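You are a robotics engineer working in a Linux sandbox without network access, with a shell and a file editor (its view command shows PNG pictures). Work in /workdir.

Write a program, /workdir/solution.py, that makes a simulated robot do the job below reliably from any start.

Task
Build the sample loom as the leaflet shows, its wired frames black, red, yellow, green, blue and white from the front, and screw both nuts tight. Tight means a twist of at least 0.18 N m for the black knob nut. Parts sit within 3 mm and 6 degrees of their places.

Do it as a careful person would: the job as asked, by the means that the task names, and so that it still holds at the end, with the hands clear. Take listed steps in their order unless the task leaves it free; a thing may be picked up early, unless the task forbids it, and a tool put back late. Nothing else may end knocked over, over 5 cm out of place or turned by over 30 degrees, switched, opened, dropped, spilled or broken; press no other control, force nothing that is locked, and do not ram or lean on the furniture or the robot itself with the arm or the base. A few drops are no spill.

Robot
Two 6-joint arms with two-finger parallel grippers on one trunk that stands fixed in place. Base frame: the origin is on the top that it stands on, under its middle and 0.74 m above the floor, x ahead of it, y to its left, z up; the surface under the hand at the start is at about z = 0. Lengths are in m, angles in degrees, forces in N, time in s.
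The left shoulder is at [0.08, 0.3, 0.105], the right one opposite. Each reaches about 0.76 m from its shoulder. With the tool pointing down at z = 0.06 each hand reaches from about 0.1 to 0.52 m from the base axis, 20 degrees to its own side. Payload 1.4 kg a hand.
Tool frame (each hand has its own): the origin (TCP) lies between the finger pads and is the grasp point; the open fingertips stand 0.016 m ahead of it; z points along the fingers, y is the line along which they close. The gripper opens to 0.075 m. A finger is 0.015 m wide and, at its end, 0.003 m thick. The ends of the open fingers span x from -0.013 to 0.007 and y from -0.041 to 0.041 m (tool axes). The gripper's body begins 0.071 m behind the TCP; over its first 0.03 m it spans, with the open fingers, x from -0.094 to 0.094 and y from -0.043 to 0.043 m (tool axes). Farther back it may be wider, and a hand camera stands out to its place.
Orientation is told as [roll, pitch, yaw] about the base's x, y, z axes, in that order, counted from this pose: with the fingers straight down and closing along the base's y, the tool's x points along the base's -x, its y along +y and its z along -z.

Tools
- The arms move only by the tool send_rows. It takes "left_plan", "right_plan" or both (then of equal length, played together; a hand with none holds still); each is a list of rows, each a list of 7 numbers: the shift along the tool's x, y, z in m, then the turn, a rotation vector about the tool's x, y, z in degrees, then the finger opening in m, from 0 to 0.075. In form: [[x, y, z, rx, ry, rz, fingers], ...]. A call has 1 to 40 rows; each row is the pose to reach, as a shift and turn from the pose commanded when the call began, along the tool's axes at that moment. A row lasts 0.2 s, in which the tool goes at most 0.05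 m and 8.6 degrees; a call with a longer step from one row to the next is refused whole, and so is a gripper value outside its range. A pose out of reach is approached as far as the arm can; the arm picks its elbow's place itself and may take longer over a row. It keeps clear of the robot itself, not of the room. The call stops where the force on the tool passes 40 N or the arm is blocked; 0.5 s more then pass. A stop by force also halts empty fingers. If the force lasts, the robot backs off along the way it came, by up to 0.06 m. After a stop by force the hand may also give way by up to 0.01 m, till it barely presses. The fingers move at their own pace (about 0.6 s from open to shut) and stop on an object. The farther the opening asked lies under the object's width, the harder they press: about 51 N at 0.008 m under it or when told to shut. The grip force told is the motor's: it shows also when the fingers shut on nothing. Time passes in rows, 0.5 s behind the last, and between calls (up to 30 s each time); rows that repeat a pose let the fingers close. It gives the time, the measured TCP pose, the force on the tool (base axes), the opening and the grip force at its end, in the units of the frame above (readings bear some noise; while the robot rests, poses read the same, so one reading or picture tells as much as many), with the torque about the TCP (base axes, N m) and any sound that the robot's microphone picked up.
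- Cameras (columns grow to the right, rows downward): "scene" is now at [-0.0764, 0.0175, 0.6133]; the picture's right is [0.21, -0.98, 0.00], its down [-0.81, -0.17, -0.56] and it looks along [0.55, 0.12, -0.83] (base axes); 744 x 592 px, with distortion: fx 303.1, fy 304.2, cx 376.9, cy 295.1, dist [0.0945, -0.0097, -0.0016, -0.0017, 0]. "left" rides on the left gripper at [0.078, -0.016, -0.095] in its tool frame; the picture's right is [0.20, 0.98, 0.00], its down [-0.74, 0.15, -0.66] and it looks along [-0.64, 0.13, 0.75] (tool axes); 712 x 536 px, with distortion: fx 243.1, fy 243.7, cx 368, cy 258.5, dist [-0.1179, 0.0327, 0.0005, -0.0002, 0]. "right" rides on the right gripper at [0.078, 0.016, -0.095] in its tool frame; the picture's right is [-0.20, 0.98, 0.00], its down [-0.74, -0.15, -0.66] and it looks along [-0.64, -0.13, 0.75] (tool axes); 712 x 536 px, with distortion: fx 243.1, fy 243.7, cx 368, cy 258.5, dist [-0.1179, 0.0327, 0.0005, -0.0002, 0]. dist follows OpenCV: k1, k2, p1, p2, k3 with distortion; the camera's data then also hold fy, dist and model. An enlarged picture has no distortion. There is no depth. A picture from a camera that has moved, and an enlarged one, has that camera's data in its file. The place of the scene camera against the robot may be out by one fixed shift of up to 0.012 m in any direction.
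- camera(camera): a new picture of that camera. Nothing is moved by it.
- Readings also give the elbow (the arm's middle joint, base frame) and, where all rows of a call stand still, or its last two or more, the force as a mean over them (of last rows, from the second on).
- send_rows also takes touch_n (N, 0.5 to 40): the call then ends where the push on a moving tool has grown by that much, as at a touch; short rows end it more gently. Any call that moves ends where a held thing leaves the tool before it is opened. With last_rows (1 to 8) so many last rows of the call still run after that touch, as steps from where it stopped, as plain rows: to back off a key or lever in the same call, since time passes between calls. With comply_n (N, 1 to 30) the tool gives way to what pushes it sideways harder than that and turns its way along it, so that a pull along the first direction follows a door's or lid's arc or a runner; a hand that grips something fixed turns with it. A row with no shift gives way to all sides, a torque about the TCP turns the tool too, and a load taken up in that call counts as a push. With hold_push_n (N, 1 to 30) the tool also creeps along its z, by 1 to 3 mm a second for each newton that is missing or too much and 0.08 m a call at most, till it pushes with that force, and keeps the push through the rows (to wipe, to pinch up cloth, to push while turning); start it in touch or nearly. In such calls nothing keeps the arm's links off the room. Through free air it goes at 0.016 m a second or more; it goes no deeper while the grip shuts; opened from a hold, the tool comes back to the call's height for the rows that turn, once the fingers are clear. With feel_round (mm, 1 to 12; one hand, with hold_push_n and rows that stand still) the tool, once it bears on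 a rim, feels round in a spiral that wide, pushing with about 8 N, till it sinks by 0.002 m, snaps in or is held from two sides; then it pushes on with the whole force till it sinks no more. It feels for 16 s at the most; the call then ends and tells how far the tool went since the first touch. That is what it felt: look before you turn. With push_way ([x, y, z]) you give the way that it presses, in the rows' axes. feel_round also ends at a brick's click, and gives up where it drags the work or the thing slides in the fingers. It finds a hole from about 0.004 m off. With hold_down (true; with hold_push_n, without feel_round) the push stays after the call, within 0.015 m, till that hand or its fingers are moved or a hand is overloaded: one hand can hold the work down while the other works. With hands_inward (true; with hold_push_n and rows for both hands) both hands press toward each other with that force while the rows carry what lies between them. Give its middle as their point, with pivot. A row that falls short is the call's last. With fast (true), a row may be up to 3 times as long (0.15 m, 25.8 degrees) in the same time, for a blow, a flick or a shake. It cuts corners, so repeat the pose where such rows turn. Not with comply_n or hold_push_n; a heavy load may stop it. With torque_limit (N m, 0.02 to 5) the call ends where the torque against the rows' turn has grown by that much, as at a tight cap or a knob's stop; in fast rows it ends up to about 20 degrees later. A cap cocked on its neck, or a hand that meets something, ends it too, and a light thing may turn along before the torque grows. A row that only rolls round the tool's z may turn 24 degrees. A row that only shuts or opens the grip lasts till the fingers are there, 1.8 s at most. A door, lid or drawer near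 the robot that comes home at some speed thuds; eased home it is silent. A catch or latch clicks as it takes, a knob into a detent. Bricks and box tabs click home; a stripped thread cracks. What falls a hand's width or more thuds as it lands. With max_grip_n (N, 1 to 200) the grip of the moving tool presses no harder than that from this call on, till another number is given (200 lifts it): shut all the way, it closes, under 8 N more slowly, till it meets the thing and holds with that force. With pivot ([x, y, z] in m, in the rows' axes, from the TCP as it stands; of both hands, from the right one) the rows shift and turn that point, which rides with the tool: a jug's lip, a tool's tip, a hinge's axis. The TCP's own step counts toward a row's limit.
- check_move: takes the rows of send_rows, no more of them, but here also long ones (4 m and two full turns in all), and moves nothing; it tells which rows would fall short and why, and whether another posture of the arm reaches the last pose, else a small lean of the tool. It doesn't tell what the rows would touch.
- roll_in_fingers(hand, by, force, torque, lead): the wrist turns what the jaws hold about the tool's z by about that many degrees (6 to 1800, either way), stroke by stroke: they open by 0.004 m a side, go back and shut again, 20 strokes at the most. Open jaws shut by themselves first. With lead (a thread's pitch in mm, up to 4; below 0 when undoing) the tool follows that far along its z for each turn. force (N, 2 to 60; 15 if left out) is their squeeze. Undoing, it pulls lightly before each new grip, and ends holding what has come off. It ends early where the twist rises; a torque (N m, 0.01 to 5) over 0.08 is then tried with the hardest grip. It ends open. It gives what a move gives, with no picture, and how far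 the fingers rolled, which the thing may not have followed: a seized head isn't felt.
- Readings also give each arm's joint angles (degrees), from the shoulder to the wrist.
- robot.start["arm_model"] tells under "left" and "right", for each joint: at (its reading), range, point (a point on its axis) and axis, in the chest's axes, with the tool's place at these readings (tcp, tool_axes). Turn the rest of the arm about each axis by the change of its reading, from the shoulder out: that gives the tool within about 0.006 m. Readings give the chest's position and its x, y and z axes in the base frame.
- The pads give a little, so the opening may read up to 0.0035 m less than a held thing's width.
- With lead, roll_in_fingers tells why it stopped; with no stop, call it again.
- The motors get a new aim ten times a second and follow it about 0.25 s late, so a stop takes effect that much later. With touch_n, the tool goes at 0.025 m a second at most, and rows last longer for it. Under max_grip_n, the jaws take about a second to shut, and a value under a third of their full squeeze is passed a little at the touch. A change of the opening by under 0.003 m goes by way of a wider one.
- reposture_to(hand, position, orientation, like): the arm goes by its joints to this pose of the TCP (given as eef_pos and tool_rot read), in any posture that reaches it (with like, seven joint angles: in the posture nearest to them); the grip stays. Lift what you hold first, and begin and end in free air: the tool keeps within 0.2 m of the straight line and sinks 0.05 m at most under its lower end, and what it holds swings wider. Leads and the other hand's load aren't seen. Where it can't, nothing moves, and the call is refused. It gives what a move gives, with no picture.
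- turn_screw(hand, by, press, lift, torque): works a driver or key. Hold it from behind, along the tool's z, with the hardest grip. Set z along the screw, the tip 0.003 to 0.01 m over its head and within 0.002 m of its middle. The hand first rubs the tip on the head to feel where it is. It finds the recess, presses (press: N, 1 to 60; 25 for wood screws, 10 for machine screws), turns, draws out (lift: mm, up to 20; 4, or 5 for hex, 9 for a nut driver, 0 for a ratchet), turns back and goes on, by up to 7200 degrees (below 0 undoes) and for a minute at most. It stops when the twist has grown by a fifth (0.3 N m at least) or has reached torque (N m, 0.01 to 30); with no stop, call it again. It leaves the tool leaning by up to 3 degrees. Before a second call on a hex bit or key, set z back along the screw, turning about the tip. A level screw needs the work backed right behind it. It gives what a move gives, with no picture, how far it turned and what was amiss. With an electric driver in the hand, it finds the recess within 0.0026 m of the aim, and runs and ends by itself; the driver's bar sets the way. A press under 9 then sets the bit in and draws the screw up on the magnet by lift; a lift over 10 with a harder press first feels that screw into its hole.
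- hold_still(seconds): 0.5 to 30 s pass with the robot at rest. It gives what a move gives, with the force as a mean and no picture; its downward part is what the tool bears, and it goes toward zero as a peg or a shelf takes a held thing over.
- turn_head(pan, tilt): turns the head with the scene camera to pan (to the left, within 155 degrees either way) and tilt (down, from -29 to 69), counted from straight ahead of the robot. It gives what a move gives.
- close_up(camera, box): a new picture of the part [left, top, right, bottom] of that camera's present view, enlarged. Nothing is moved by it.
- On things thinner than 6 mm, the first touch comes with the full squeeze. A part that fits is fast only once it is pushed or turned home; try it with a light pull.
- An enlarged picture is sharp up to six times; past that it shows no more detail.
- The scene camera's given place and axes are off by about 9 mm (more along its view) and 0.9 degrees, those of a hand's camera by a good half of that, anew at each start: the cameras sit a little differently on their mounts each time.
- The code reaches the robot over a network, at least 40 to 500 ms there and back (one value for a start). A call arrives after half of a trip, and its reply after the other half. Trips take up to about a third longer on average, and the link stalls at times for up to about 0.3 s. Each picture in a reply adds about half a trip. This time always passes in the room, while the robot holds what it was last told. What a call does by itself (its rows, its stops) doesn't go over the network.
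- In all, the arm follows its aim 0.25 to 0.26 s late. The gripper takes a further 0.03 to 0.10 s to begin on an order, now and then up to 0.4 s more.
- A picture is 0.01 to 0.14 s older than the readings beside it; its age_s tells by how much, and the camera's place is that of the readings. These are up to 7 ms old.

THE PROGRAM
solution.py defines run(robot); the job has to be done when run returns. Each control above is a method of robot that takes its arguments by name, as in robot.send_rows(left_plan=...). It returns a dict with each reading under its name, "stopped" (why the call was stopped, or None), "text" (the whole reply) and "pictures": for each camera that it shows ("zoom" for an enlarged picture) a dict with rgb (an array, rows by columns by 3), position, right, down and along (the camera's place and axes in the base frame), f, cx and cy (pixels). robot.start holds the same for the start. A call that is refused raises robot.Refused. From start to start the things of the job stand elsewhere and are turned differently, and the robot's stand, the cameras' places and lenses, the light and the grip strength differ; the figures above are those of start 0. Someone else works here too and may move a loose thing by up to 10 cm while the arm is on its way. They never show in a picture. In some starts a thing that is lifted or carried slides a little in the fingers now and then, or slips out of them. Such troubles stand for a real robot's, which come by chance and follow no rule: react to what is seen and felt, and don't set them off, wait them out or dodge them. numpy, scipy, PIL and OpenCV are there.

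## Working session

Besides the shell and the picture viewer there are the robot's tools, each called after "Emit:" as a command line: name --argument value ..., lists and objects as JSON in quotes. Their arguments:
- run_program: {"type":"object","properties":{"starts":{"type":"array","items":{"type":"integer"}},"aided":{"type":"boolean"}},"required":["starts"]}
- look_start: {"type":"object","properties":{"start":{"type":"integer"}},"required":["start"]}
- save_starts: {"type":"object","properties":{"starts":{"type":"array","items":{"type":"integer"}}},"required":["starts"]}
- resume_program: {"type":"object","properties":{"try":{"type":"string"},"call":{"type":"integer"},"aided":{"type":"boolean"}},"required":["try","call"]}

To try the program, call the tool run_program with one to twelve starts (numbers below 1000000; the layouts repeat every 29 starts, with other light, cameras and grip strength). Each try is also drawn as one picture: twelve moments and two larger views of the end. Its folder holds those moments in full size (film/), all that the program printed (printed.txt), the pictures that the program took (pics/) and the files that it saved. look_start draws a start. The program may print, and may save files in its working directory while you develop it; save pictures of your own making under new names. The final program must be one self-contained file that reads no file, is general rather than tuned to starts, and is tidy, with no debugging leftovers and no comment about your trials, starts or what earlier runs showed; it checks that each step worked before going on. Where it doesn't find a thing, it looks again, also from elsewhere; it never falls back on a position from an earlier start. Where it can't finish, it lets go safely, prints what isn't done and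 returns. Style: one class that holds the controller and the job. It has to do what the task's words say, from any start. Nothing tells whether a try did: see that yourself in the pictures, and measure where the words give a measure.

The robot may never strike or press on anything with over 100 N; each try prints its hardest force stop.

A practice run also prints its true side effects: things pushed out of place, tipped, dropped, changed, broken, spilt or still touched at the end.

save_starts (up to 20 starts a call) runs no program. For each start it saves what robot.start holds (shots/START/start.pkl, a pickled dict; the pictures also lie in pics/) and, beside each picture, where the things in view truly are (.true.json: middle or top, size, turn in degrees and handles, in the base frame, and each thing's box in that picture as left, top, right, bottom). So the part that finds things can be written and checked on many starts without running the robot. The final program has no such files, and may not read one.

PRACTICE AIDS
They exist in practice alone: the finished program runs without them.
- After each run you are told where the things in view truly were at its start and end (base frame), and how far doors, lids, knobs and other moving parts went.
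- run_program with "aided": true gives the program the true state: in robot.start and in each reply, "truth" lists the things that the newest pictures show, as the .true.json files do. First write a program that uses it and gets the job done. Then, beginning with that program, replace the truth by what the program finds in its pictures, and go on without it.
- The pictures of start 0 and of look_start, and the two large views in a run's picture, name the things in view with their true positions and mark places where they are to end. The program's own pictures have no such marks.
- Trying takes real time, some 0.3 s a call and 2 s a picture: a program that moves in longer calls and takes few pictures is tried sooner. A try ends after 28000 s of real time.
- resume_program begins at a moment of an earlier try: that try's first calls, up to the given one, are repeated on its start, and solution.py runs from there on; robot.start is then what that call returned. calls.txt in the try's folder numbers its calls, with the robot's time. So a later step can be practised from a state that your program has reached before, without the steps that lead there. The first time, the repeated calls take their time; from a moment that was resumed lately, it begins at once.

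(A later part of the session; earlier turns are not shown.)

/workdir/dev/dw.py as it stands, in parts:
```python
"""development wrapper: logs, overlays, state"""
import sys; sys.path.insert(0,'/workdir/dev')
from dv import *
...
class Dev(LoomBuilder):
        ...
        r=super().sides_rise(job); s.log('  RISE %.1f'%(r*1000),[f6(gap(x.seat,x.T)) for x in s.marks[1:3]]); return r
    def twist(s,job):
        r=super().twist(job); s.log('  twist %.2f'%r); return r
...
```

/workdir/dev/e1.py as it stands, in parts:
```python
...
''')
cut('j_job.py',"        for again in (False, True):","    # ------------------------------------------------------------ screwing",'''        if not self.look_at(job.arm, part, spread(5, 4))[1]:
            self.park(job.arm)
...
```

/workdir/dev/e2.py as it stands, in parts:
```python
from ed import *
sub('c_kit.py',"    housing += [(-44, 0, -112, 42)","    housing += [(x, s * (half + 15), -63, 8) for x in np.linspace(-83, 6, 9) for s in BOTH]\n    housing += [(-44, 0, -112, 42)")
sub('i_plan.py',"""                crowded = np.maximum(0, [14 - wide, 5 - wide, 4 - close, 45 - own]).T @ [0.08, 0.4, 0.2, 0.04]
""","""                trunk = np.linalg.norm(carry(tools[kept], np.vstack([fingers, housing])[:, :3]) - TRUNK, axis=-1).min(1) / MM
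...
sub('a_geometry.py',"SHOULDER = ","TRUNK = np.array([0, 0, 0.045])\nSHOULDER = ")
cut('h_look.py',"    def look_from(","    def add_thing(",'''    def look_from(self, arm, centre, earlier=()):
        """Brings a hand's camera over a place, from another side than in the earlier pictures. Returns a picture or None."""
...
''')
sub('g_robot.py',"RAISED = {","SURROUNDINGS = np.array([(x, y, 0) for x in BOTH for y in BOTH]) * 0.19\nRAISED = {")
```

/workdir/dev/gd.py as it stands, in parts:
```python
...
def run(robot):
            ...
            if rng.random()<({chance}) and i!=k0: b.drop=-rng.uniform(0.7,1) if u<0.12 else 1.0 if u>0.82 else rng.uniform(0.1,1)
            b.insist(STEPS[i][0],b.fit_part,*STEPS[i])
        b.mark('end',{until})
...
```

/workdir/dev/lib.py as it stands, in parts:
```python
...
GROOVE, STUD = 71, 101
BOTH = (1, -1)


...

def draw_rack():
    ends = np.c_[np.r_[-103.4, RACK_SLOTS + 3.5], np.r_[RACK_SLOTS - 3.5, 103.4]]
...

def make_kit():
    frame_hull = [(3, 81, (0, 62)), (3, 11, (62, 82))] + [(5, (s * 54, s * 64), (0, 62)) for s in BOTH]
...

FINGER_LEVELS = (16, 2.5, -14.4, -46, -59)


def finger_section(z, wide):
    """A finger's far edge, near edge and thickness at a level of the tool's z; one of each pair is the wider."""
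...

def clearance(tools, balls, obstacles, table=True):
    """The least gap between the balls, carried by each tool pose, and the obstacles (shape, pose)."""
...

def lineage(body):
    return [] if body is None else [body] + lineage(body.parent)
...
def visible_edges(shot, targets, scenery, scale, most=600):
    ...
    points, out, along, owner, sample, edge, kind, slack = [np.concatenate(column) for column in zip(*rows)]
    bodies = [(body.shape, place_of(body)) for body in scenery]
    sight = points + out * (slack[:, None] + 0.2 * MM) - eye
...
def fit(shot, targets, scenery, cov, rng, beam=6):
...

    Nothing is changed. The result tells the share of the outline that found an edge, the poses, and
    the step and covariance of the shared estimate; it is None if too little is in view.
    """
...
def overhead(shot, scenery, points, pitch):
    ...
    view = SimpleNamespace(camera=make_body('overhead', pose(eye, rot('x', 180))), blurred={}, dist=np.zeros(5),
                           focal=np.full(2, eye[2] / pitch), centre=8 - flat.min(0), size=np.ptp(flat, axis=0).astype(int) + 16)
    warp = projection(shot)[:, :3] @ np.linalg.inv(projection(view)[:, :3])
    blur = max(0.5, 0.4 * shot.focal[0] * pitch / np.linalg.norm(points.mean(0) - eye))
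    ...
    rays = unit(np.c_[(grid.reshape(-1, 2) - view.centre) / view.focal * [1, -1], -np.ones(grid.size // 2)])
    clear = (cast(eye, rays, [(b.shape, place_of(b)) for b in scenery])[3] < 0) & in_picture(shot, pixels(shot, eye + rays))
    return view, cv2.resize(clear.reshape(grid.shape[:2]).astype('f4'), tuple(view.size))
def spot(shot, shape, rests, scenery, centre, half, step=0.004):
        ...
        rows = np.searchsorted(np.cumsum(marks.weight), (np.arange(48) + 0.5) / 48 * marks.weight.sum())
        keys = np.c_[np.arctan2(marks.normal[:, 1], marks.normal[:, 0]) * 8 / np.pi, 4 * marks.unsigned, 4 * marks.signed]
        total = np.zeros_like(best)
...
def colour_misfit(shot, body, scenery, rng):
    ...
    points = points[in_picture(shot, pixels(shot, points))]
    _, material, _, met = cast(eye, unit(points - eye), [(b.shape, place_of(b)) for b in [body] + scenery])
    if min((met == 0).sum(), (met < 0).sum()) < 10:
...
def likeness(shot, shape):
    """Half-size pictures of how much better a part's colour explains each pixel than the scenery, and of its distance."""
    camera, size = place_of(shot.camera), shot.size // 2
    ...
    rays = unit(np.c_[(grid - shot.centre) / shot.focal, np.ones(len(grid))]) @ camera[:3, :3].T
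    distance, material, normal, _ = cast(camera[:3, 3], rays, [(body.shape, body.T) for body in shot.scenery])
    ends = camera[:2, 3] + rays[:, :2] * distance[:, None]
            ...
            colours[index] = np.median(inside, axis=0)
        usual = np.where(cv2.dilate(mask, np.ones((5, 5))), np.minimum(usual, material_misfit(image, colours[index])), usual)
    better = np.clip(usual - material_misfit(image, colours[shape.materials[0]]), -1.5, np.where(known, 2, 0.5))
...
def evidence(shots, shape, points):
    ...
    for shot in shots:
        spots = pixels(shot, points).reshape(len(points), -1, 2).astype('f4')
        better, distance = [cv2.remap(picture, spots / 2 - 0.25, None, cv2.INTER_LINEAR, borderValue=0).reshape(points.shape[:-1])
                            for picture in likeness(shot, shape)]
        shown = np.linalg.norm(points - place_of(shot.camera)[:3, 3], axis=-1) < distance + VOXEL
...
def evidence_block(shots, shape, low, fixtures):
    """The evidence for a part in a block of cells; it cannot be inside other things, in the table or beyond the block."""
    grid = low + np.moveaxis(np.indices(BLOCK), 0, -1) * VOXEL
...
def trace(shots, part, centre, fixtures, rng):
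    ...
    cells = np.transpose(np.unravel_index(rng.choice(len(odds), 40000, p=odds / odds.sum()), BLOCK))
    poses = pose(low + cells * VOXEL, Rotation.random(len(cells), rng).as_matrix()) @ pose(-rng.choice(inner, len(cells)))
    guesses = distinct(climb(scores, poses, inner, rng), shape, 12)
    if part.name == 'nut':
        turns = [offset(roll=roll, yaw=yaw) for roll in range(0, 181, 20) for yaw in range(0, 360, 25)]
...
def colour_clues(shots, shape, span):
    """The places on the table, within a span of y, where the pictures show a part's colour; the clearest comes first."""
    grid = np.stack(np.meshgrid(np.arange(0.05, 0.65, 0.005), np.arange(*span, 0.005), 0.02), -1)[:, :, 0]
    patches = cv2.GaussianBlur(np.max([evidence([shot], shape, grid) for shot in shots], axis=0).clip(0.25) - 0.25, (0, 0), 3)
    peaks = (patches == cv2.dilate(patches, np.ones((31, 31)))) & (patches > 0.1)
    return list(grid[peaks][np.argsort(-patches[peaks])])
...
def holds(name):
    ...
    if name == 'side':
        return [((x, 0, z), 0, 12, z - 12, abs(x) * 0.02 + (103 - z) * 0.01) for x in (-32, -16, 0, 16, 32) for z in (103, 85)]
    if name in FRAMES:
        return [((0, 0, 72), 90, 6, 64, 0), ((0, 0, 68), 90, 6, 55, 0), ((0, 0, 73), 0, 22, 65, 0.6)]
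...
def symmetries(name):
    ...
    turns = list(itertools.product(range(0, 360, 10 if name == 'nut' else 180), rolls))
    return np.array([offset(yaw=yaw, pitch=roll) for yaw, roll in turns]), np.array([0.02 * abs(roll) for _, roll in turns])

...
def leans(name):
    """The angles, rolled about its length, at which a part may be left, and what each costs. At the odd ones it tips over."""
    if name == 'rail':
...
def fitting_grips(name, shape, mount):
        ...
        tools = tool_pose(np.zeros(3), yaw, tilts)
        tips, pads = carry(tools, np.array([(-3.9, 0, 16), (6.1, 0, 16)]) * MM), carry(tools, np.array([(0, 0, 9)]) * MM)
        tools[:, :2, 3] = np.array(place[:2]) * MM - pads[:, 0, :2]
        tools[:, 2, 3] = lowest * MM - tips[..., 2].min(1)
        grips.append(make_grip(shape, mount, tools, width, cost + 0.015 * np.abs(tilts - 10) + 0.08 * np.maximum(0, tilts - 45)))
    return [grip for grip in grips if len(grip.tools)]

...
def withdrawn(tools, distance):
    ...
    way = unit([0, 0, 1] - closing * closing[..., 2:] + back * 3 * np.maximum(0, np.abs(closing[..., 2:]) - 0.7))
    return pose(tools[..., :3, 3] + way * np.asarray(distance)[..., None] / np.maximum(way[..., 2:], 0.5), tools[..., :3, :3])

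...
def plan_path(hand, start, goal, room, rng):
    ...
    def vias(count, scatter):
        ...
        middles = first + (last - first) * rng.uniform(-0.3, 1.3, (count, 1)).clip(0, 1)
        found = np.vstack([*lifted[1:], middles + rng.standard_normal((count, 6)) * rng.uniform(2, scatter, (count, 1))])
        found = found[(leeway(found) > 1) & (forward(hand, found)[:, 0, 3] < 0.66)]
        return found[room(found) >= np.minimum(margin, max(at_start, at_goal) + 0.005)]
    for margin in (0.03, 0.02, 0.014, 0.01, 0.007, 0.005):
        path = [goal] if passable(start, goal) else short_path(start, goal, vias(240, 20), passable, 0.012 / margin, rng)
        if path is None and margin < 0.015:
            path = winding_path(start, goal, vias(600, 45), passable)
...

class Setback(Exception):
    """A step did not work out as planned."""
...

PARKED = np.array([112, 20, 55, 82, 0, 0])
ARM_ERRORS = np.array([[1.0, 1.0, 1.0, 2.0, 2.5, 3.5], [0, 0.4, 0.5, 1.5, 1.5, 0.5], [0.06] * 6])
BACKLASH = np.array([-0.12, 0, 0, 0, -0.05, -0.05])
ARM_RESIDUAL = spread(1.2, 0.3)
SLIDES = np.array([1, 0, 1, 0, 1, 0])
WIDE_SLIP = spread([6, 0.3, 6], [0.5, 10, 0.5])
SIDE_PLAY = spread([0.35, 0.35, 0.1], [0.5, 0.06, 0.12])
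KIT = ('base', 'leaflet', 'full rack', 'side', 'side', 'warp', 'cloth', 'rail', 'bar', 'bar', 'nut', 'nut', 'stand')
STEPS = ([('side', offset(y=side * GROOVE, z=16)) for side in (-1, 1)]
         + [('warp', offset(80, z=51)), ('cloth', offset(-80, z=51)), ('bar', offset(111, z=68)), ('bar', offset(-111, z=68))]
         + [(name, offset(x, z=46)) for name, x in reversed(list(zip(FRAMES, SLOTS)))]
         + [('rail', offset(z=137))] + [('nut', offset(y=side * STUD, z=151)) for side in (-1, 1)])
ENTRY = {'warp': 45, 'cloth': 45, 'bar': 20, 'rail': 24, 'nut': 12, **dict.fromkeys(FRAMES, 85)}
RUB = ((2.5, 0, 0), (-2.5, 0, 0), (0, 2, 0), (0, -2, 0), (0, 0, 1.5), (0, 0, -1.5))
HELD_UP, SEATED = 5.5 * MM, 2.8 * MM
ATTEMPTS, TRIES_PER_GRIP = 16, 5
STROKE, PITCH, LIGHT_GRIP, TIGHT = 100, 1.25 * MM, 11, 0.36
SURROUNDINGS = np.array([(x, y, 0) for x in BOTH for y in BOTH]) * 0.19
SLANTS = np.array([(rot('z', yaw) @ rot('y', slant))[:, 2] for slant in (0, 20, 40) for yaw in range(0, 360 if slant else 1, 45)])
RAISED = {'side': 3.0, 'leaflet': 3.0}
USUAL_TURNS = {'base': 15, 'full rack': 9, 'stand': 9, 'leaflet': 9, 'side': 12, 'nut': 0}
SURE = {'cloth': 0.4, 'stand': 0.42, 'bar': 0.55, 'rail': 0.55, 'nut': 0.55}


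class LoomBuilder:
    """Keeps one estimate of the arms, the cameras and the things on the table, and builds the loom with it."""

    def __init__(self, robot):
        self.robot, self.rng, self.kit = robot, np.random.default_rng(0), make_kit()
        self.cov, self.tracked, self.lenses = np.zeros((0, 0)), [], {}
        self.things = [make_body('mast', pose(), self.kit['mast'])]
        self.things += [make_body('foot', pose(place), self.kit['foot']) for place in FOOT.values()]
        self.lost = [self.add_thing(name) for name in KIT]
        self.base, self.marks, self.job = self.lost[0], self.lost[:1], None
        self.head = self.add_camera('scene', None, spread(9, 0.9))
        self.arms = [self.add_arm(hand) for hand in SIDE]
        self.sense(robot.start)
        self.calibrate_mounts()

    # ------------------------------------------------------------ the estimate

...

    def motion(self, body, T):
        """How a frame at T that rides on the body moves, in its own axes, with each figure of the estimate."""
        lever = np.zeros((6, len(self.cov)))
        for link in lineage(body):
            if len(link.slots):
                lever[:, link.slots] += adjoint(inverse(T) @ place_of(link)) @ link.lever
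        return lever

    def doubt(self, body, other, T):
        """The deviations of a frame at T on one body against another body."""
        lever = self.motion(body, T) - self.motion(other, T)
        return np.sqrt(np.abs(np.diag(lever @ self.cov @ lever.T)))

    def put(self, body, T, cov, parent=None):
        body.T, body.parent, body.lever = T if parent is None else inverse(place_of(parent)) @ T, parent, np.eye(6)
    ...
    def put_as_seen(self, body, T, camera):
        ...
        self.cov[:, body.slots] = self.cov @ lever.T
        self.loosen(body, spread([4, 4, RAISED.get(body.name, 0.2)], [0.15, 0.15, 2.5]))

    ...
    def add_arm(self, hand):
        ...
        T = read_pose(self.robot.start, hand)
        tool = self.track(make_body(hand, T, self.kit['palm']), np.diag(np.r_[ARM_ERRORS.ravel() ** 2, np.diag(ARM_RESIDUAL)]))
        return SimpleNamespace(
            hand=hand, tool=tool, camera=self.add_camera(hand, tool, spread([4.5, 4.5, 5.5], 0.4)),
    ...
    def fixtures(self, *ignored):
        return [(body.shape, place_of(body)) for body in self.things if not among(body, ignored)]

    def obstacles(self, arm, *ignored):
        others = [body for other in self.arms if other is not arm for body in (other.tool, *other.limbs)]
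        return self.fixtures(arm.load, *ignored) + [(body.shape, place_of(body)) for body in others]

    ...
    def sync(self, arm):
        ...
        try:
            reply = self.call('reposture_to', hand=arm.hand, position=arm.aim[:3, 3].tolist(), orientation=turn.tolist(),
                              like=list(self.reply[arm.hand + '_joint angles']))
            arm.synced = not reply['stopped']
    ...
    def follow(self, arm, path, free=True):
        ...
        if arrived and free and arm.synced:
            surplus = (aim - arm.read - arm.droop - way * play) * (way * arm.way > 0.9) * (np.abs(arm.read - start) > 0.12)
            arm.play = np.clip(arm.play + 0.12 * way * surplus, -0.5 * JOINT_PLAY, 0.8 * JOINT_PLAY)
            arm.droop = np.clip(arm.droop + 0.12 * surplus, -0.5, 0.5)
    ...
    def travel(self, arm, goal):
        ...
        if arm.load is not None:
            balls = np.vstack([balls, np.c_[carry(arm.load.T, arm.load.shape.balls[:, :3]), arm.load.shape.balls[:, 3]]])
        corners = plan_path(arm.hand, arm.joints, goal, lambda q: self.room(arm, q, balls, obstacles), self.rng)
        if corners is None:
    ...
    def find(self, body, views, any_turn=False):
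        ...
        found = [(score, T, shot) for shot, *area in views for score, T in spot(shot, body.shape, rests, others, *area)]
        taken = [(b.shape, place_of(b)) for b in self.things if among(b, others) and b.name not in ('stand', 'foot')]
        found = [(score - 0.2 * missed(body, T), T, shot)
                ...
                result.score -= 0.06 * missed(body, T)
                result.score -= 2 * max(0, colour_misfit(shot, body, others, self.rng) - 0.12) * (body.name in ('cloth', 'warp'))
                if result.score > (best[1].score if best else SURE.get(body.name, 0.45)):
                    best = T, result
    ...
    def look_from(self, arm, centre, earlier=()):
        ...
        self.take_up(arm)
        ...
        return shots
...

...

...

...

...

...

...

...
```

```bash
cd /workdir; cp -r src src_032; cat > /tmp/e3.py <<'E'
import sys; sys.path.insert(0,'/workdir/dev')
from ed import *
f='c_kit.py'
cut(f,'def make_kit():','FINGER_LEVELS =','''def make_parts():
    base_hull = [(137, 115, (0, 16))]
    for s in BOTH:
        base_hull += [(133, (s * 56, s * 86), (16, 26)), (8.5, (s * 92.5, s * 109.5), (16, 131)),
                      (4, (s * 97, s * 105), (131, 155))]
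    side_hull = [(124, 6, (0, 52)), (56, 6, (52, 82)), (38.7, 6, (82, 115))]
    side_hull += [((s * 85, s * 124), 6, (52, 64)) for s in BOTH]
    frame_hull = [(3, 81, (0, 62)), (3, 11, (62, 82))] + [(5, (s * 54, s * 64), (0, 62)) for s in BOTH]
    beam_ends = [(17, (s * 54, s * 62.3), 16) for s in BOTH] + [(5, 83, 5)]
    return {'base': make_kind(draw_base(), base_hull),
            'side': make_kind(draw_side(), side_hull, 3),
            'bar': make_kind(draw_bar(), [(8, 64, 8), (4, 81, 4)], 8),
            'cloth': make_kind(draw_beam('cherry', 11.3), [(11, 54, 11)] + beam_ends, 16),
            'warp': make_kind(draw_beam('purple', 14), [(14, 54, 14)] + beam_ends, 16),
            'rail': make_kind(draw_rail(), [(20, 115, 6)], 6),
            'nut': make_kind(draw_nut(), [(14, 7, 8), (7, 14, 8), (11, 11, 8)], 8),
            **{colour: make_kind(draw_frame(colour), frame_hull) for colour in FRAMES}}


def make_furniture():
    rack_hull = [(104, 79, (0, 6))] + [(104, (s * 67, s * 79), (6, 26)) for s in BOTH]
    stand_hull = [(90, 44, (0, 6))] + [((s * 70, s * 90), 44, (6, 26)) for s in BOTH]
    sheet = prism([(0, 3), (1, 3), (149.5, 260), (148.5, 260)], 'y', -210, 210, 'paper')
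    return {'rack': make_kind(draw_rack(), rack_hull),
            'full rack': make_kind(draw_full_rack(), [(104, 81, (0, 68))]),
            'stand': make_kind(draw_stand(), stand_hull),
            'leaflet': make_kind([sheet], [((x, 150), 212, (0, (x + 15) * 1.75)) for x in range(0, 150, 15)])}


def make_robot_shapes():
    pole = loft(*[np.insert(polygon((x, 0), 22, 8), 2, z, axis=1) * MM for x, z in ((0, 10), (-100, 450))], 'finger')
    mast_hull = [(48, 48, (0, 12)), (34, 34, (12, 70)), ((-70, 16), 28, (70, 200)), ((-140, -12), 28, (200, 600))]
    foot = [box(36, 100, (0, 8), 'finger'), cylinder((0, 0), 38, 'z', 8, 140, 'finger')]
    limb = [cylinder((0, 0), 38, 'z', -30, 215, 'paper', sides=8), box(50, 58, (215, 335), 'finger')]
    palm = [box((-94, 15), 50, (-101, -66), 'finger'), cylinder((-44, 0), 34, 'z', -260, -101, 'finger')]
    return {'mast': make_kind([cylinder((0, 0), 52, 'z', 0, 10, 'finger'), pole], mast_hull),
            'foot': make_kind(foot, [(38, 100, (0, 10)), (48, 48, (10, 160))]),
            'limb': make_kind(limb, [(42, 42, (-30, 215)), (55, 60, (215, 335))]),
            'palm': make_kind(palm, [((-94, 100), 55, (-260, 16))]),
            **{(hand, side): make_shape(draw_finger(side, side == SIDE[hand])) for hand in SIDE for side in BOTH}}


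def make_kit():
    return {**make_parts(), **make_furniture(), **make_robot_shapes()}


''')
sub(f,'''def draw_rack():''','''def draw_bar():
    return [box(8, 64, 8, 'pine', 1.4)] + [box(4, (s * 64, s * 81), 4, 'pine', 0.3) for s in BOTH]


def draw_rail():
    holes = [cylinder((0, s * STUD), 4.75, 'z', 6, 6.1, 'hole', sides=20) for s in BOTH]
    return [box(20, 115, 6, 'cherry')] + holes


def draw_nut():
    discs = ((9.2, -8, -3, 'knob'), (14, -3, 7.9, 'knob'), (14.5, -2.5, 7.4, 'knob'), (4.6, 7.9, 8, 'hole'))
    return [cylinder((0, 0), radius, 'z', low, high, material, sides=32) for radius, low, high, material in discs]


def draw_rack():''')
sub(f,'''

FINGER_LEVELS = (16, 2.5, -14.4, -46, -59)
''','')
sub(f,'BOTH = (1, -1)\n','FINGER_LEVELS = (16, 2.5, -14.4, -46, -59)\nBOTH = (1, -1)\n')

f='e1_search.py'
sub(f,'''                           focal=np.full(2, eye[2] / pitch), centre=8 - flat.min(0), size=np.ptp(flat, axis=0).astype(int) + 16)''',
'''                           focal=np.full(2, eye[2] / pitch), centre=8 - flat.min(0),
                           size=np.ptp(flat, axis=0).astype(int) + 16)''')
sub(f,'''    clear = (cast(eye, rays, [(b.shape, place_of(b)) for b in scenery])[3] < 0) & in_picture(shot, pixels(shot, eye + rays))''',
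'''    clear = (cast(eye, rays, placed(scenery))[3] < 0) & in_picture(shot, pixels(shot, eye + rays))''')
sub(f,'''        keys = np.c_[np.arctan2(marks.normal[:, 1], marks.normal[:, 0]) * 8 / np.pi, 4 * marks.unsigned, 4 * marks.signed]''',
'''        bearings = np.arctan2(marks.normal[:, 1], marks.normal[:, 0])
        keys = np.c_[bearings * 8 / np.pi, 4 * marks.unsigned, 4 * marks.signed]''')
sub(f,"[(b.shape, place_of(b)) for b in [body] + scenery]","placed([body] + scenery)")
f='d_vision.py'
sub(f,'''def lineage(body):''','''def placed(bodies):
    return [(body.shape, place_of(body)) for body in bodies]


def lineage(body):''')
sub(f,"bodies = [(body.shape, place_of(body)) for body in scenery]","bodies = placed(scenery)")
sub(f,'''    Nothing is changed. The result tells the share of the outline that found an edge, the poses, and
    the step and covariance of the shared estimate; it is None if too little is in view.''','''    Nothing is changed. The result tells the share of the outline that found an edge, and the step and
    new covariance of the shared estimate; it is None if too little is in view.''')

f='e2_trace.py'
sub(f,"Half-size pictures of how much better a part's colour explains each pixel than the scenery, and of its distance.","Two half-size pictures: how much better a part's colour explains a pixel than the scenery, and the distance.")
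sub(f,"[(body.shape, body.T) for body in shot.scenery]","placed(shot.scenery)")
sub(f,'''        usual = np.where(cv2.dilate(mask, np.ones((5, 5))), np.minimum(usual, material_misfit(image, colours[index])), usual)''',
'''        near = cv2.dilate(mask, np.ones((5, 5)))
        usual = np.where(near, np.minimum(usual, material_misfit(image, colours[index])), usual)''')
sub(f,'''        spots = pixels(shot, points).reshape(len(points), -1, 2).astype('f4')
        better, distance = [cv2.remap(picture, spots / 2 - 0.25, None, cv2.INTER_LINEAR, borderValue=0).reshape(points.shape[:-1])
''','''        spots = pixels(shot, points).reshape(len(points), -1, 2).astype('f4') / 2 - 0.25
        better, distance = [cv2.remap(picture, spots, None, cv2.INTER_LINEAR, borderValue=0).reshape(points.shape[:-1])
''')
sub(f,"The evidence for a part in a block of cells; it cannot be inside other things, in the table or beyond the block.","The evidence for a part in a block of cells; it cannot be in other things, in the table or beyond the block.")
sub(f,'''    poses = pose(low + cells * VOXEL, Rotation.random(len(cells), rng).as_matrix()) @ pose(-rng.choice(inner, len(cells)))
''','''    poses = pose(low + cells * VOXEL, Rotation.random(len(cells), rng).as_matrix())
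    poses = poses @ pose(-rng.choice(inner, len(cells)))
''')
sub(f,"The places on the table, within a span of y, where the pictures show a part's colour; the clearest comes first.","Places on the table, within a span of y, where the pictures show a part's colour; the clearest comes first.")
sub(f,'''    patches = cv2.GaussianBlur(np.max([evidence([shot], shape, grid) for shot in shots], axis=0).clip(0.25) - 0.25, (0, 0), 3)
''','''    strongest = np.max([evidence([shot], shape, grid) for shot in shots], axis=0)
    patches = cv2.GaussianBlur(strongest.clip(0.25) - 0.25, (0, 0), 3)
''')

f='f1_grips.py'
sub(f,'''        return [((x, 0, z), 0, 12, z - 12, abs(x) * 0.02 + (103 - z) * 0.01) for x in (-32, -16, 0, 16, 32) for z in (103, 85)]''',
'''        return [((x, 0, z), 0, 12, z - 12, abs(x) * 0.02 + (103 - z) * 0.01)
                for x in (-32, -16, 0, 16, 32) for z in (103, 85)]''')
sub(f,'''    return np.array([offset(yaw=yaw, pitch=roll) for yaw, roll in turns]), np.array([0.02 * abs(roll) for _, roll in turns])''',
'''    return np.array([offset(yaw=yaw, pitch=roll) for yaw, roll in turns]), 0.02 * np.abs(turns)[:, 1]''')
sub(f,"The angles, rolled about its length, at which a part may be left, and what each costs. At the odd ones it tips over.","The rolls about its length at which a part may be left, and their costs. Left aslant, it tips onto its face.")
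sub(f,'''        tips, pads = carry(tools, np.array([(-3.9, 0, 16), (6.1, 0, 16)]) * MM), carry(tools, np.array([(0, 0, 9)]) * MM)
''','''        tips = carry(tools, np.array([(-3.9, 0, 16), (6.1, 0, 16)]) * MM)
        pads = carry(tools, np.array([(0, 0, 9)]) * MM)
''')
sub(f,'''        grips.append(make_grip(shape, mount, tools, width, cost + 0.015 * np.abs(tilts - 10) + 0.08 * np.maximum(0, tilts - 45)))
''','''        costs = cost + 0.015 * np.abs(tilts - 10) + 0.08 * np.maximum(0, tilts - 45)
        grips.append(make_grip(shape, mount, tools, width, costs))
''')
sub(f,'''    return pose(tools[..., :3, 3] + way * np.asarray(distance)[..., None] / np.maximum(way[..., 2:], 0.5), tools[..., :3, :3])''',
'''    return pose(way * np.asarray(distance)[..., None] / np.maximum(way[..., 2:], 0.5)) @ tools''')

f='f2_paths.py'
sub(f,'''        found = np.vstack([*lifted[1:], middles + rng.standard_normal((count, 6)) * rng.uniform(2, scatter, (count, 1))])
''','''        middles += rng.standard_normal((count, 6)) * rng.uniform(2, scatter, (count, 1))
        found = np.vstack([*lifted[1:], middles])
''')
sub(f,'''        path = [goal] if passable(start, goal) else short_path(start, goal, vias(240, 20), passable, 0.012 / margin, rng)
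''','''        if passable(start, goal):
            return [goal]
        path = short_path(start, goal, vias(240, 20), passable, 0.012 / margin, rng)
''')

f='g_robot.py'
cut(f,'class Setback(Exception):','class LoomBuilder:','''PARKED = np.array([112, 20, 55, 82, 0, 0])
ARM_ERRORS = np.array([[1.0, 1.0, 1.0, 2.0, 2.5, 3.5], [0, 0.4, 0.5, 1.5, 1.5, 0.5], [0.06] * 6])
BACKLASH = np.array([-0.12, 0, 0, 0, -0.05, -0.05])
ARM_RESIDUAL = spread(1.2, 0.3)
SLIDES = np.array([1, 0, 1, 0, 1, 0])                       # the ways in which a part can slide between the pads
WIDE_SLIP = spread([6, 0.3, 6], [0.5, 10, 0.5])
SIDE_PLAY = spread([0.35, 0.35, 0.1], [0.5, 0.06, 0.12])    # of a side frame in its groove

KIT = ('base', 'leaflet', 'full rack', 'side', 'side', 'warp', 'cloth', 'rail', 'bar', 'bar', 'nut', 'nut', 'stand')
HEIGHT_DOUBT = {'side': 3.0, 'leaflet': 3.0}
USUAL_TURNS = {'base': 15, 'full rack': 9, 'stand': 9, 'leaflet': 9, 'side': 12, 'nut': 0}
LEAST_SCORE = {'cloth': 0.4, 'stand': 0.42, 'bar': 0.55, 'rail': 0.55, 'nut': 0.55}
SURROUNDINGS = np.array([(x, y, 0) for x in BOTH for y in BOTH]) * 0.19
SLANTS = np.array([(rot('z', yaw) @ rot('y', slant))[:, 2]
                   for slant in (0, 20, 40) for yaw in range(0, 360 if slant else 1, 45)])

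# The leaflet's steps: each part with its seat on the base, whose x axis points from the front to the back.
STEPS = ([('side', offset(y=side * GROOVE, z=16)) for side in (-1, 1)]
         + [('warp', offset(80, z=51)), ('cloth', offset(-80, z=51))]
         + [('bar', offset(111, z=68)), ('bar', offset(-111, z=68))]
         + [(name, offset(x, z=46)) for name, x in reversed(list(zip(FRAMES, SLOTS)))]
         + [('rail', offset(z=137))]
         + [('nut', offset(y=side * STUD, z=151)) for side in (-1, 1)])
ENTRY = {'warp': 45, 'cloth': 45, 'bar': 20, 'rail': 24, 'nut': 12, **dict.fromkeys(FRAMES, 85)}
RUB = ((2.5, 0, 0), (-2.5, 0, 0), (0, 2, 0), (0, -2, 0), (0, 0, 1.5), (0, 0, -1.5))
HELD_UP, SEATED = 5.5 * MM, 2.8 * MM
ATTEMPTS, TRIES_PER_GRIP = 16, 5
STROKE, PITCH = 100, 1.25 * MM
FULL_GRIP, LIGHT_GRIP = 200, 11                             # newtons
TIGHT = 0.36                                                # newton metres as read, which includes the arm's friction


class Setback(Exception):
    """A step did not work out as planned; its weight tells how many attempts that counts for."""

    def __init__(self, message, weight=1):
        super().__init__(message)
        self.weight = weight


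''')
sub(f,'RAISED.get','HEIGHT_DOUBT.get'); sub(f,'SURE.get','LEAST_SCORE.get')
sub(f,'''        tool = self.track(make_body(hand, T, self.kit['palm']), np.diag(np.r_[ARM_ERRORS.ravel() ** 2, np.diag(ARM_RESIDUAL)]))
''','''        variances = np.r_[ARM_ERRORS.ravel() ** 2, np.diag(ARM_RESIDUAL)]
        tool = self.track(make_body(hand, T, self.kit['palm']), np.diag(variances))
''')
sub(f,'''            reply = self.call('reposture_to', hand=arm.hand, position=arm.aim[:3, 3].tolist(), orientation=turn.tolist(),
                              like=list(self.reply[arm.hand + '_joint angles']))''','''            reply = self.call('reposture_to', hand=arm.hand, position=arm.aim[:3, 3].tolist(),
                              orientation=turn.tolist(), like=list(self.reply[arm.hand + '_joint angles']))''')
sub(f,'''            surplus = (aim - arm.read - arm.droop - way * play) * (way * arm.way > 0.9) * (np.abs(arm.read - start) > 0.12)
''','''            telling = (way * arm.way > 0.9) & (np.abs(arm.read - start) > 0.12)
            surplus = (aim - arm.read - arm.droop - way * play) * telling
''')
sub(f,'''            balls = np.vstack([balls, np.c_[carry(arm.load.T, arm.load.shape.balls[:, :3]), arm.load.shape.balls[:, 3]]])
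''','''            balls = np.vstack([balls, carry_balls(arm.load.T, arm.load.shape.balls)])
''')
sub('c_kit.py','''def clearance(''','''def carry_balls(T, balls):
    return np.c_[carry(T, balls[:, :3]), balls[:, 3]]


def clearance(''')
sub(f,'''                result.score -= 2 * max(0, colour_misfit(shot, body, others, self.rng) - 0.12) * (body.name in ('cloth', 'warp'))
''','''                if body.name in ('cloth', 'warp'):
                    result.score -= 2 * max(0, colour_misfit(shot, body, others, self.rng) - 0.12)
''')
sub(f,"return [(body.shape, place_of(body)) for body in self.things if not among(body, ignored)]","return placed(body for body in self.things if not among(body, ignored))")
sub(f,"+ [(body.shape, place_of(body)) for body in others]","+ placed(others)")
sub(f,"taken = [(b.shape, place_of(b)) for b in self.things if among(b, others) and b.name not in ('stand', 'foot')]","taken = placed(b for b in self.things if among(b, others) and b.name not in ('stand', 'foot'))")
cut(f,'    def motion(self, body, T):','    def put(self','''    def motion(self, body, T):
        """How a frame at T that rides on the body moves, in its own axes, with each figure of the estimate."""
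        lever = np.zeros((6, len(self.cov)))
        for link in lineage(body):
            if len(link.slots):
                lever[:, link.slots] += adjoint(inverse(T) @ place_of(link)) @ link.lever
        return lever

''')
sub('/workdir/dev/dw.py','''    def twist(s,job):''','''    def doubt(self, body, other, T):
        lever = self.motion(body, T) - self.motion(other, T)
        return np.sqrt(np.abs(np.diag(lever @ self.cov @ lever.T)))
    def twist(s,job):''')

f='h_look.py'
sub(f,"Brings a hand's camera over a place, from another side than in the earlier pictures. Returns a picture or None.","Takes a picture of a place with a hand's camera, from another side than the earlier ones; or None.")
sub(f,'''        tools = tool_pose(centre * [1, 1, 0] - rot('z', bearing)[..., 0] * back[:, None] + np.outer(z, [0, 0, 1]), bearing, tilt)
''','''        places = centre * [1, 1, 0] - rot('z', bearing)[..., 0] * back[:, None] + np.outer(z, [0, 0, 1])
        tools = tool_pose(places, bearing, tilt)
''')
sub(f,'''                self.search([body for body in self.lost if body.name != part.name], [(shot, centre * [1, 1, 0], NEARBY)])
''','''                others = [body for body in self.lost if body.name != part.name]
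                self.search(others, [(shot, centre * [1, 1, 0], NEARBY)])
''')
sub(f,'''        hidden = [place_of(body)[:3, 3] + [0.06, 0.08, 0] for body in self.things if body.name in ('side', 'base', 'rack')]
''','''        tall = [body for body in self.things if body.name in ('side', 'base', 'rack')]
        hidden = [place_of(body)[:3, 3] + [0.06, 0.08, 0] for body in tall]
''')
sub(f,"raise Missing('not found: ' + ', '.join(body.name for body in missing()))","raise Setback('not found: ' + ', '.join(body.name for body in missing()), 5)")
sub(f,'''    def first_move(self):''','''    def look_again(self):
        """Looks over the table for things that were hidden so far."""
        if self.lost:
            self.search(list(self.lost), self.overview())

    def first_move(self):''')
sub(f,'''        places = [place_of(body)[1, 3] for body in self.things if body.name not in ('mast', 'foot') and not body.fallen]
        places = places or (-0.2, 0.4)
''','''        kit = [body for body in self.things if body.name not in ('mast', 'foot') and not body.fallen]
        places = [place_of(body)[1, 3] for body in kit] or [foot[1] for foot in FOOT.values()]
''')

f='i_plan.py'
cut(f,'''            if len(kept):
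                wide =''','''    def way_out''','''            if not len(kept):
                break
            tools, postures, balls = tools[kept], postures[kept], np.vstack([fingers, housing])
            wide = self.room(arm, postures, housing, obstacles)
            close = np.minimum(clearance(tools, fingers, obstacles, False), clearance(tools, fingers, []) + 0.004)
            own = np.minimum(clearance(tools, np.vstack([fingers[::4], housing]), own_foot, False),
                             upper_arm_gap(arm.hand, postures, housing))
            trunk = np.linalg.norm(carry(tools, balls[:, :3]) - TRUNK, axis=-1).min(1)
            lacking = np.maximum(0, [14, 5, 4, 45, 88] - np.c_[wide, wide, close, own, trunk] / MM)
            costs[kept] += np.where((wide > MM) & (close > -0.5 * MM), lacking @ [0.08, 0.4, 0.2, 0.04, 0.07], np.inf)
        return costs

''')
sub(f,'''        snags = depth_inside(carry(T, filling(part.shape, 300, self.rng)) + shifts[:, :, None], others).mean(2).cumsum(1)
''','''        inner = carry(T, filling(part.shape, 300, self.rng))
        snags = depth_inside(inner + shifts[:, :, None], others).mean(2).cumsum(1)
''')
sub(f,'''        kept = np.flatnonzero(costs < np.inf)
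        costs[kept[~slides_off(tools[kept], part.shape, T, np.vstack(hand_balls(arm.camera.T, width + 0.009)))]] = np.inf
''','''        kept, balls = np.flatnonzero(costs < np.inf), np.vstack(hand_balls(arm.camera.T, width + 0.009))
        costs[kept[~slides_off(tools[kept], part.shape, T, balls)]] = np.inf
''')
sub(f,'''                taking = self.taking_costs(arm, part, held, grip.width, lift).reshape(len(turns), -1) + turn_costs[:, None]
''','''                taking = self.taking_costs(arm, part, held, grip.width, lift)
                taking = taking.reshape(len(turns), -1) + turn_costs[:, None]
''')
sub(f,'''                giving = self.posture_costs(arm, ways, grip.width + 0.004, self.fixtures(part)) + self.blindness(arm, part, held)
                giving = giving.reshape(len(turns), -1) + turn_costs[:, None]
''','''                giving = self.posture_costs(arm, ways, grip.width + 0.004, self.fixtures(part))
                giving = (giving + self.blindness(arm, part, held)).reshape(len(turns), -1) + turn_costs[:, None]
''')
sub(f,"Random shifts and turns that lay a part, from a pose at the origin, clear of things on the table or the base.","Random shifts and turns that take a part from a pose at the origin to a free spot of the table or base.")
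sub(f,'''        (right, left), balls = self.span(0.04, 0.21), part.shape.balls[::5]
        balls = np.c_[carry(T, balls[:, :3]), balls[:, 3]]
''','''        (right, left), balls = self.span(0.04, 0.21), carry_balls(T, part.shape.balls[::5])
''')
sub(f,'''        on_base = self.base.T @ [offset(y=y, z=16, yaw=yaw + turn) for y in range(-30, 31, 10) for yaw in (-8, 0, 8) for turn in (0, 180)]
''','''        on_base = self.base.T @ [offset(y=y, z=16, yaw=yaw + turn)
                                 for y in range(-30, 31, 10) for yaw in (-8, 0, 8) for turn in (0, 180)]
''')
sub(f,"The best of some options (arm, grips, width, costs) to leave a part on a free spot, upright if that can be.","The best of some options (arm, grips, width, costs) to leave a part on a free spot, upright if it can be.")
sub(f,'''                usable = (np.abs(tools[..., 2, 1]) < (0.5 if lean % 90 else 0.3)) & (tools[..., 2, 2] < -0.25) & (costs < np.inf)
''','''                level = np.abs(tools[..., 2, 1]) < (0.5 if lean % 90 else 0.3)
                usable = level & (tools[..., 2, 2] < -0.25) & (costs < np.inf)
''')
sub(f,'''                totals = self.posture_costs(arm, [tools, withdrawn(tools, 0.04), withdrawn(tools, 0.07)], width + 0.012, self.fixtures(part))
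''','''                stations = [withdrawn(tools, rise) for rise in (0, 0.04, 0.07)]
                totals = self.posture_costs(arm, stations, width + 0.012, self.fixtures(part))
''')
sub(f,'''                    best = SimpleNamespace(arm=arm, part=part, seat=None, cost=totals[i], width=width, grip=grips[k[i]],
                                           spot=places[i] @ poses[turn[i]], tips=lean % 90 != 0)''','''                    best = SimpleNamespace(arm=arm, part=part, seat=None, cost=totals[i], width=width,
                                           grip=grips[k[i]], spot=places[i] @ poses[turn[i]], tips=lean % 90 != 0)''')
sub(f,"The best arm and grip to take up a part that cannot be fitted as it lies, and to leave it lying better; or None.","The best arm and grip to take up a part that cannot be fitted as it lies and set it down better; or None.")
sub(f,'''        options = [(arm, grip.tools, grip.width, grip.costs + self.taking_costs(arm, part, grip.tools, grip.width, lift))
''','''        options = [(arm, grip.tools, grip.width,
                    grip.costs + self.taking_costs(arm, part, grip.tools, grip.width, lift))
''')

f='j_job.py'
sub(f,'''            rocks = (levelled(T) if T[2, 2] > 0.96 else T) @ nudge(self.rng.standard_normal((20, 6)) * sizes(1, 2.5) * scatter)
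            rocks[:, 2, 3] += (carry(T, part.shape.corners) - carry(rocks, part.shape.corners))[..., 2].max(1) / 2
''','''            steps = self.rng.standard_normal((20, 6)) * sizes(1, 2.5) * scatter
            rocks = (levelled(T) if T[2, 2] > 0.96 else T) @ nudge(steps)
            rocks[:, 2, 3] += (carry(T, part.shape.corners) - carry(rocks, part.shape.corners))[..., 2].max(1) / 2
''')
sub(f,"Leads the held part to a pose in small steps, or back if a side frame comes along. Returns whether it got there.","Leads the held part to a pose in small steps. Goes back and returns False if a side frame comes along.")
sub(f,'''        right, left = sorted((carry(side.T, np.array([(x, 0, z - 0.016)]))[0] for side in self.marks[1:3]), key=lambda p: p[1])
''','''        right, left = (carry(side.T, np.array([(x, 0, z - 0.016)]))[0] for side in self.sides())
''')
sub(f,'''        sides = [(side.shape, place_of(side)) for side in self.marks[1:3]]
        if part.fallen and clearance(place_of(part)[None], part.shape.balls, sides, False)[0] < 2 * MM:
''','''        if part.fallen and clearance(place_of(part)[None], part.shape.balls, placed(self.sides()), False)[0] < 2 * MM:
''')
sub(f,'self.marks[1:3]','self.sides()',0)
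sub(f,'''    def seat_of(self, job):''','''    def sides(self):
        """The side frames that are in the loom, the right one first."""
        return [body for body in self.marks if body.name == 'side']

    def seat_of(self, job):''')
sub(f,'max_grip_n=200','max_grip_n=FULL_GRIP',0)
sub(f,'''            parts = ([part for part in parts if part.fallen]
                     or [part for part in parts if np.linalg.norm((self.base.T @ seat - place_of(part))[:3, 3]) < 0.03] or parts)
''','''            there = [part for part in parts if np.linalg.norm((self.base.T @ seat - place_of(part))[:3, 3]) < 0.03]
            parts = [part for part in parts if part.fallen] or there or parts
''')
sub(f,'''        if name == 'warp' and self.job is None and (hidden := [body for body in self.lost if not body.fallen]):
            self.search(hidden, self.overview())
''','')
cut(f,'''    def build(self):''','def run(robot)','''    def do_step(self, name, seat):
        self.insist(name, self.fit_part, name, seat)
        if name == 'side' and len(self.sides()) == 2:
            self.insist('looking where the side frames stood', self.look_again)

    def build(self):
        left = list(STEPS)
        try:
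            self.insist('lifting the hands', self.first_move)
            self.insist('finding the kit', self.survey)
            while left:
                self.do_step(*left[0])
                left.pop(0)
        except (Setback, ArithmeticError, LookupError, ValueError) as trouble:
            print(f'Not done: {", ".join(name for name, _ in left)} ({trouble})')
        try:
            self.insist('taking the hands clear', self.leave)
        except Setback as trouble:
            print(f'Not done: taking the hands clear ({trouble})')


''')
sub(f,'''        raise Setback(what)
''','''        raise Setback(f'gave up {what}' if ' ' in what else f'gave up on the {what}')
''') if 0 else sub(f,"        raise Setback(what)\n","        raise Setback(f'{what}: too many setbacks')\n")
for g in ('/workdir/dev/go.py','/workdir/dev/gd.py'): sub(g,'b.insist(STEPS[i][0],b.fit_part,*STEPS[i])','b.do_step(*STEPS[i])')
E
python3 /tmp/e3.py && python3 dev/build.py && awk 'length>120 {printf "%s:%d:%d: %s\n", FILENAME, FNR, length, $0}' src/*.py | cut -c5-; grep -n "Missing\|self.doubt" dev/lib.py dev/dw.py dev/dv.py | head
```

```text
(no output)
```

```bash
cd /workdir; cat src_032/*.py > /tmp/old.py; cd dev; cat > u19.py <<'E'
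from dw import *
import importlib.util
sp=importlib.util.spec_from_file_location('old','/tmp/old.py'); old=importlib.util.module_from_spec(sp); sp.loader.exec_module(old)
A,B=old.make_kit(),make_kit(); assert set(A)==set(B)
for k in A:
    for f in ('normals','offsets','corners','middles','halves','balls','rest'):
        if hasattr(A[k],f): assert np.allclose(getattr(A[k],f),getattr(B[k],f)),(k,f)
for st,i in (('029_start54/state_s0_1',0),('029_start54/state_s5_8',5),('029_start55/state_s12_18',12),('029_start55/state_s13_25',13)):
    out=[]
    for cls in (old.LoomBuilder,LoomBuilder):
        b,e=load(glob.glob('/workdir/runs/'+st.rsplit('_',1)[0]+'_*.pkl')[0]); b.__class__=cls; b.rng=np.random.default_rng(0)
        part=[p for p in b.things if p.name==STEPS[i][0] and not p.seated][0]
        j=b.plan(part,STEPS[i][1]); r=b.plan_rescue(part)
        g=b.postures(j.arm,old.withdrawn(place_of(part)@j.grip,0.05)); bl=np.vstack(hand_balls(j.arm.camera.T,0.05)); ob=b.obstacles(j.arm)
        p=(old if cls is old.LoomBuilder else lib).plan_path(j.arm.hand,j.arm.joints,g,lambda q:b.room(j.arm,q,bl,ob),b.rng)
        out.append(np.r_[j.cost,j.grip.ravel(),j.hold.ravel(),r.cost,r.spot.ravel(),b.seat_of(j).ravel(),np.ravel(p)])
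    print(st,np.abs(out[0]-out[1]).max())
E
python3 u19.py; cd ..; python3 dev/go.py - 15
```

```text
029_start54/state_s0_1 0.0
029_start54/state_s5_8 0.0
Traceback (most recent call last):
  File "/workdir/dev/u19.py", line 12, in <module>
    part=[p for p in b.things if p.name==STEPS[i][0] and not p.seated][0]
         ~~~~~~~~~~~~~~~~~~~~~~~~~~~~~~~~~~~~~~~~~~~~~~~~~~~~~~~~~~~~~^^^
IndexError: list index out of range
```

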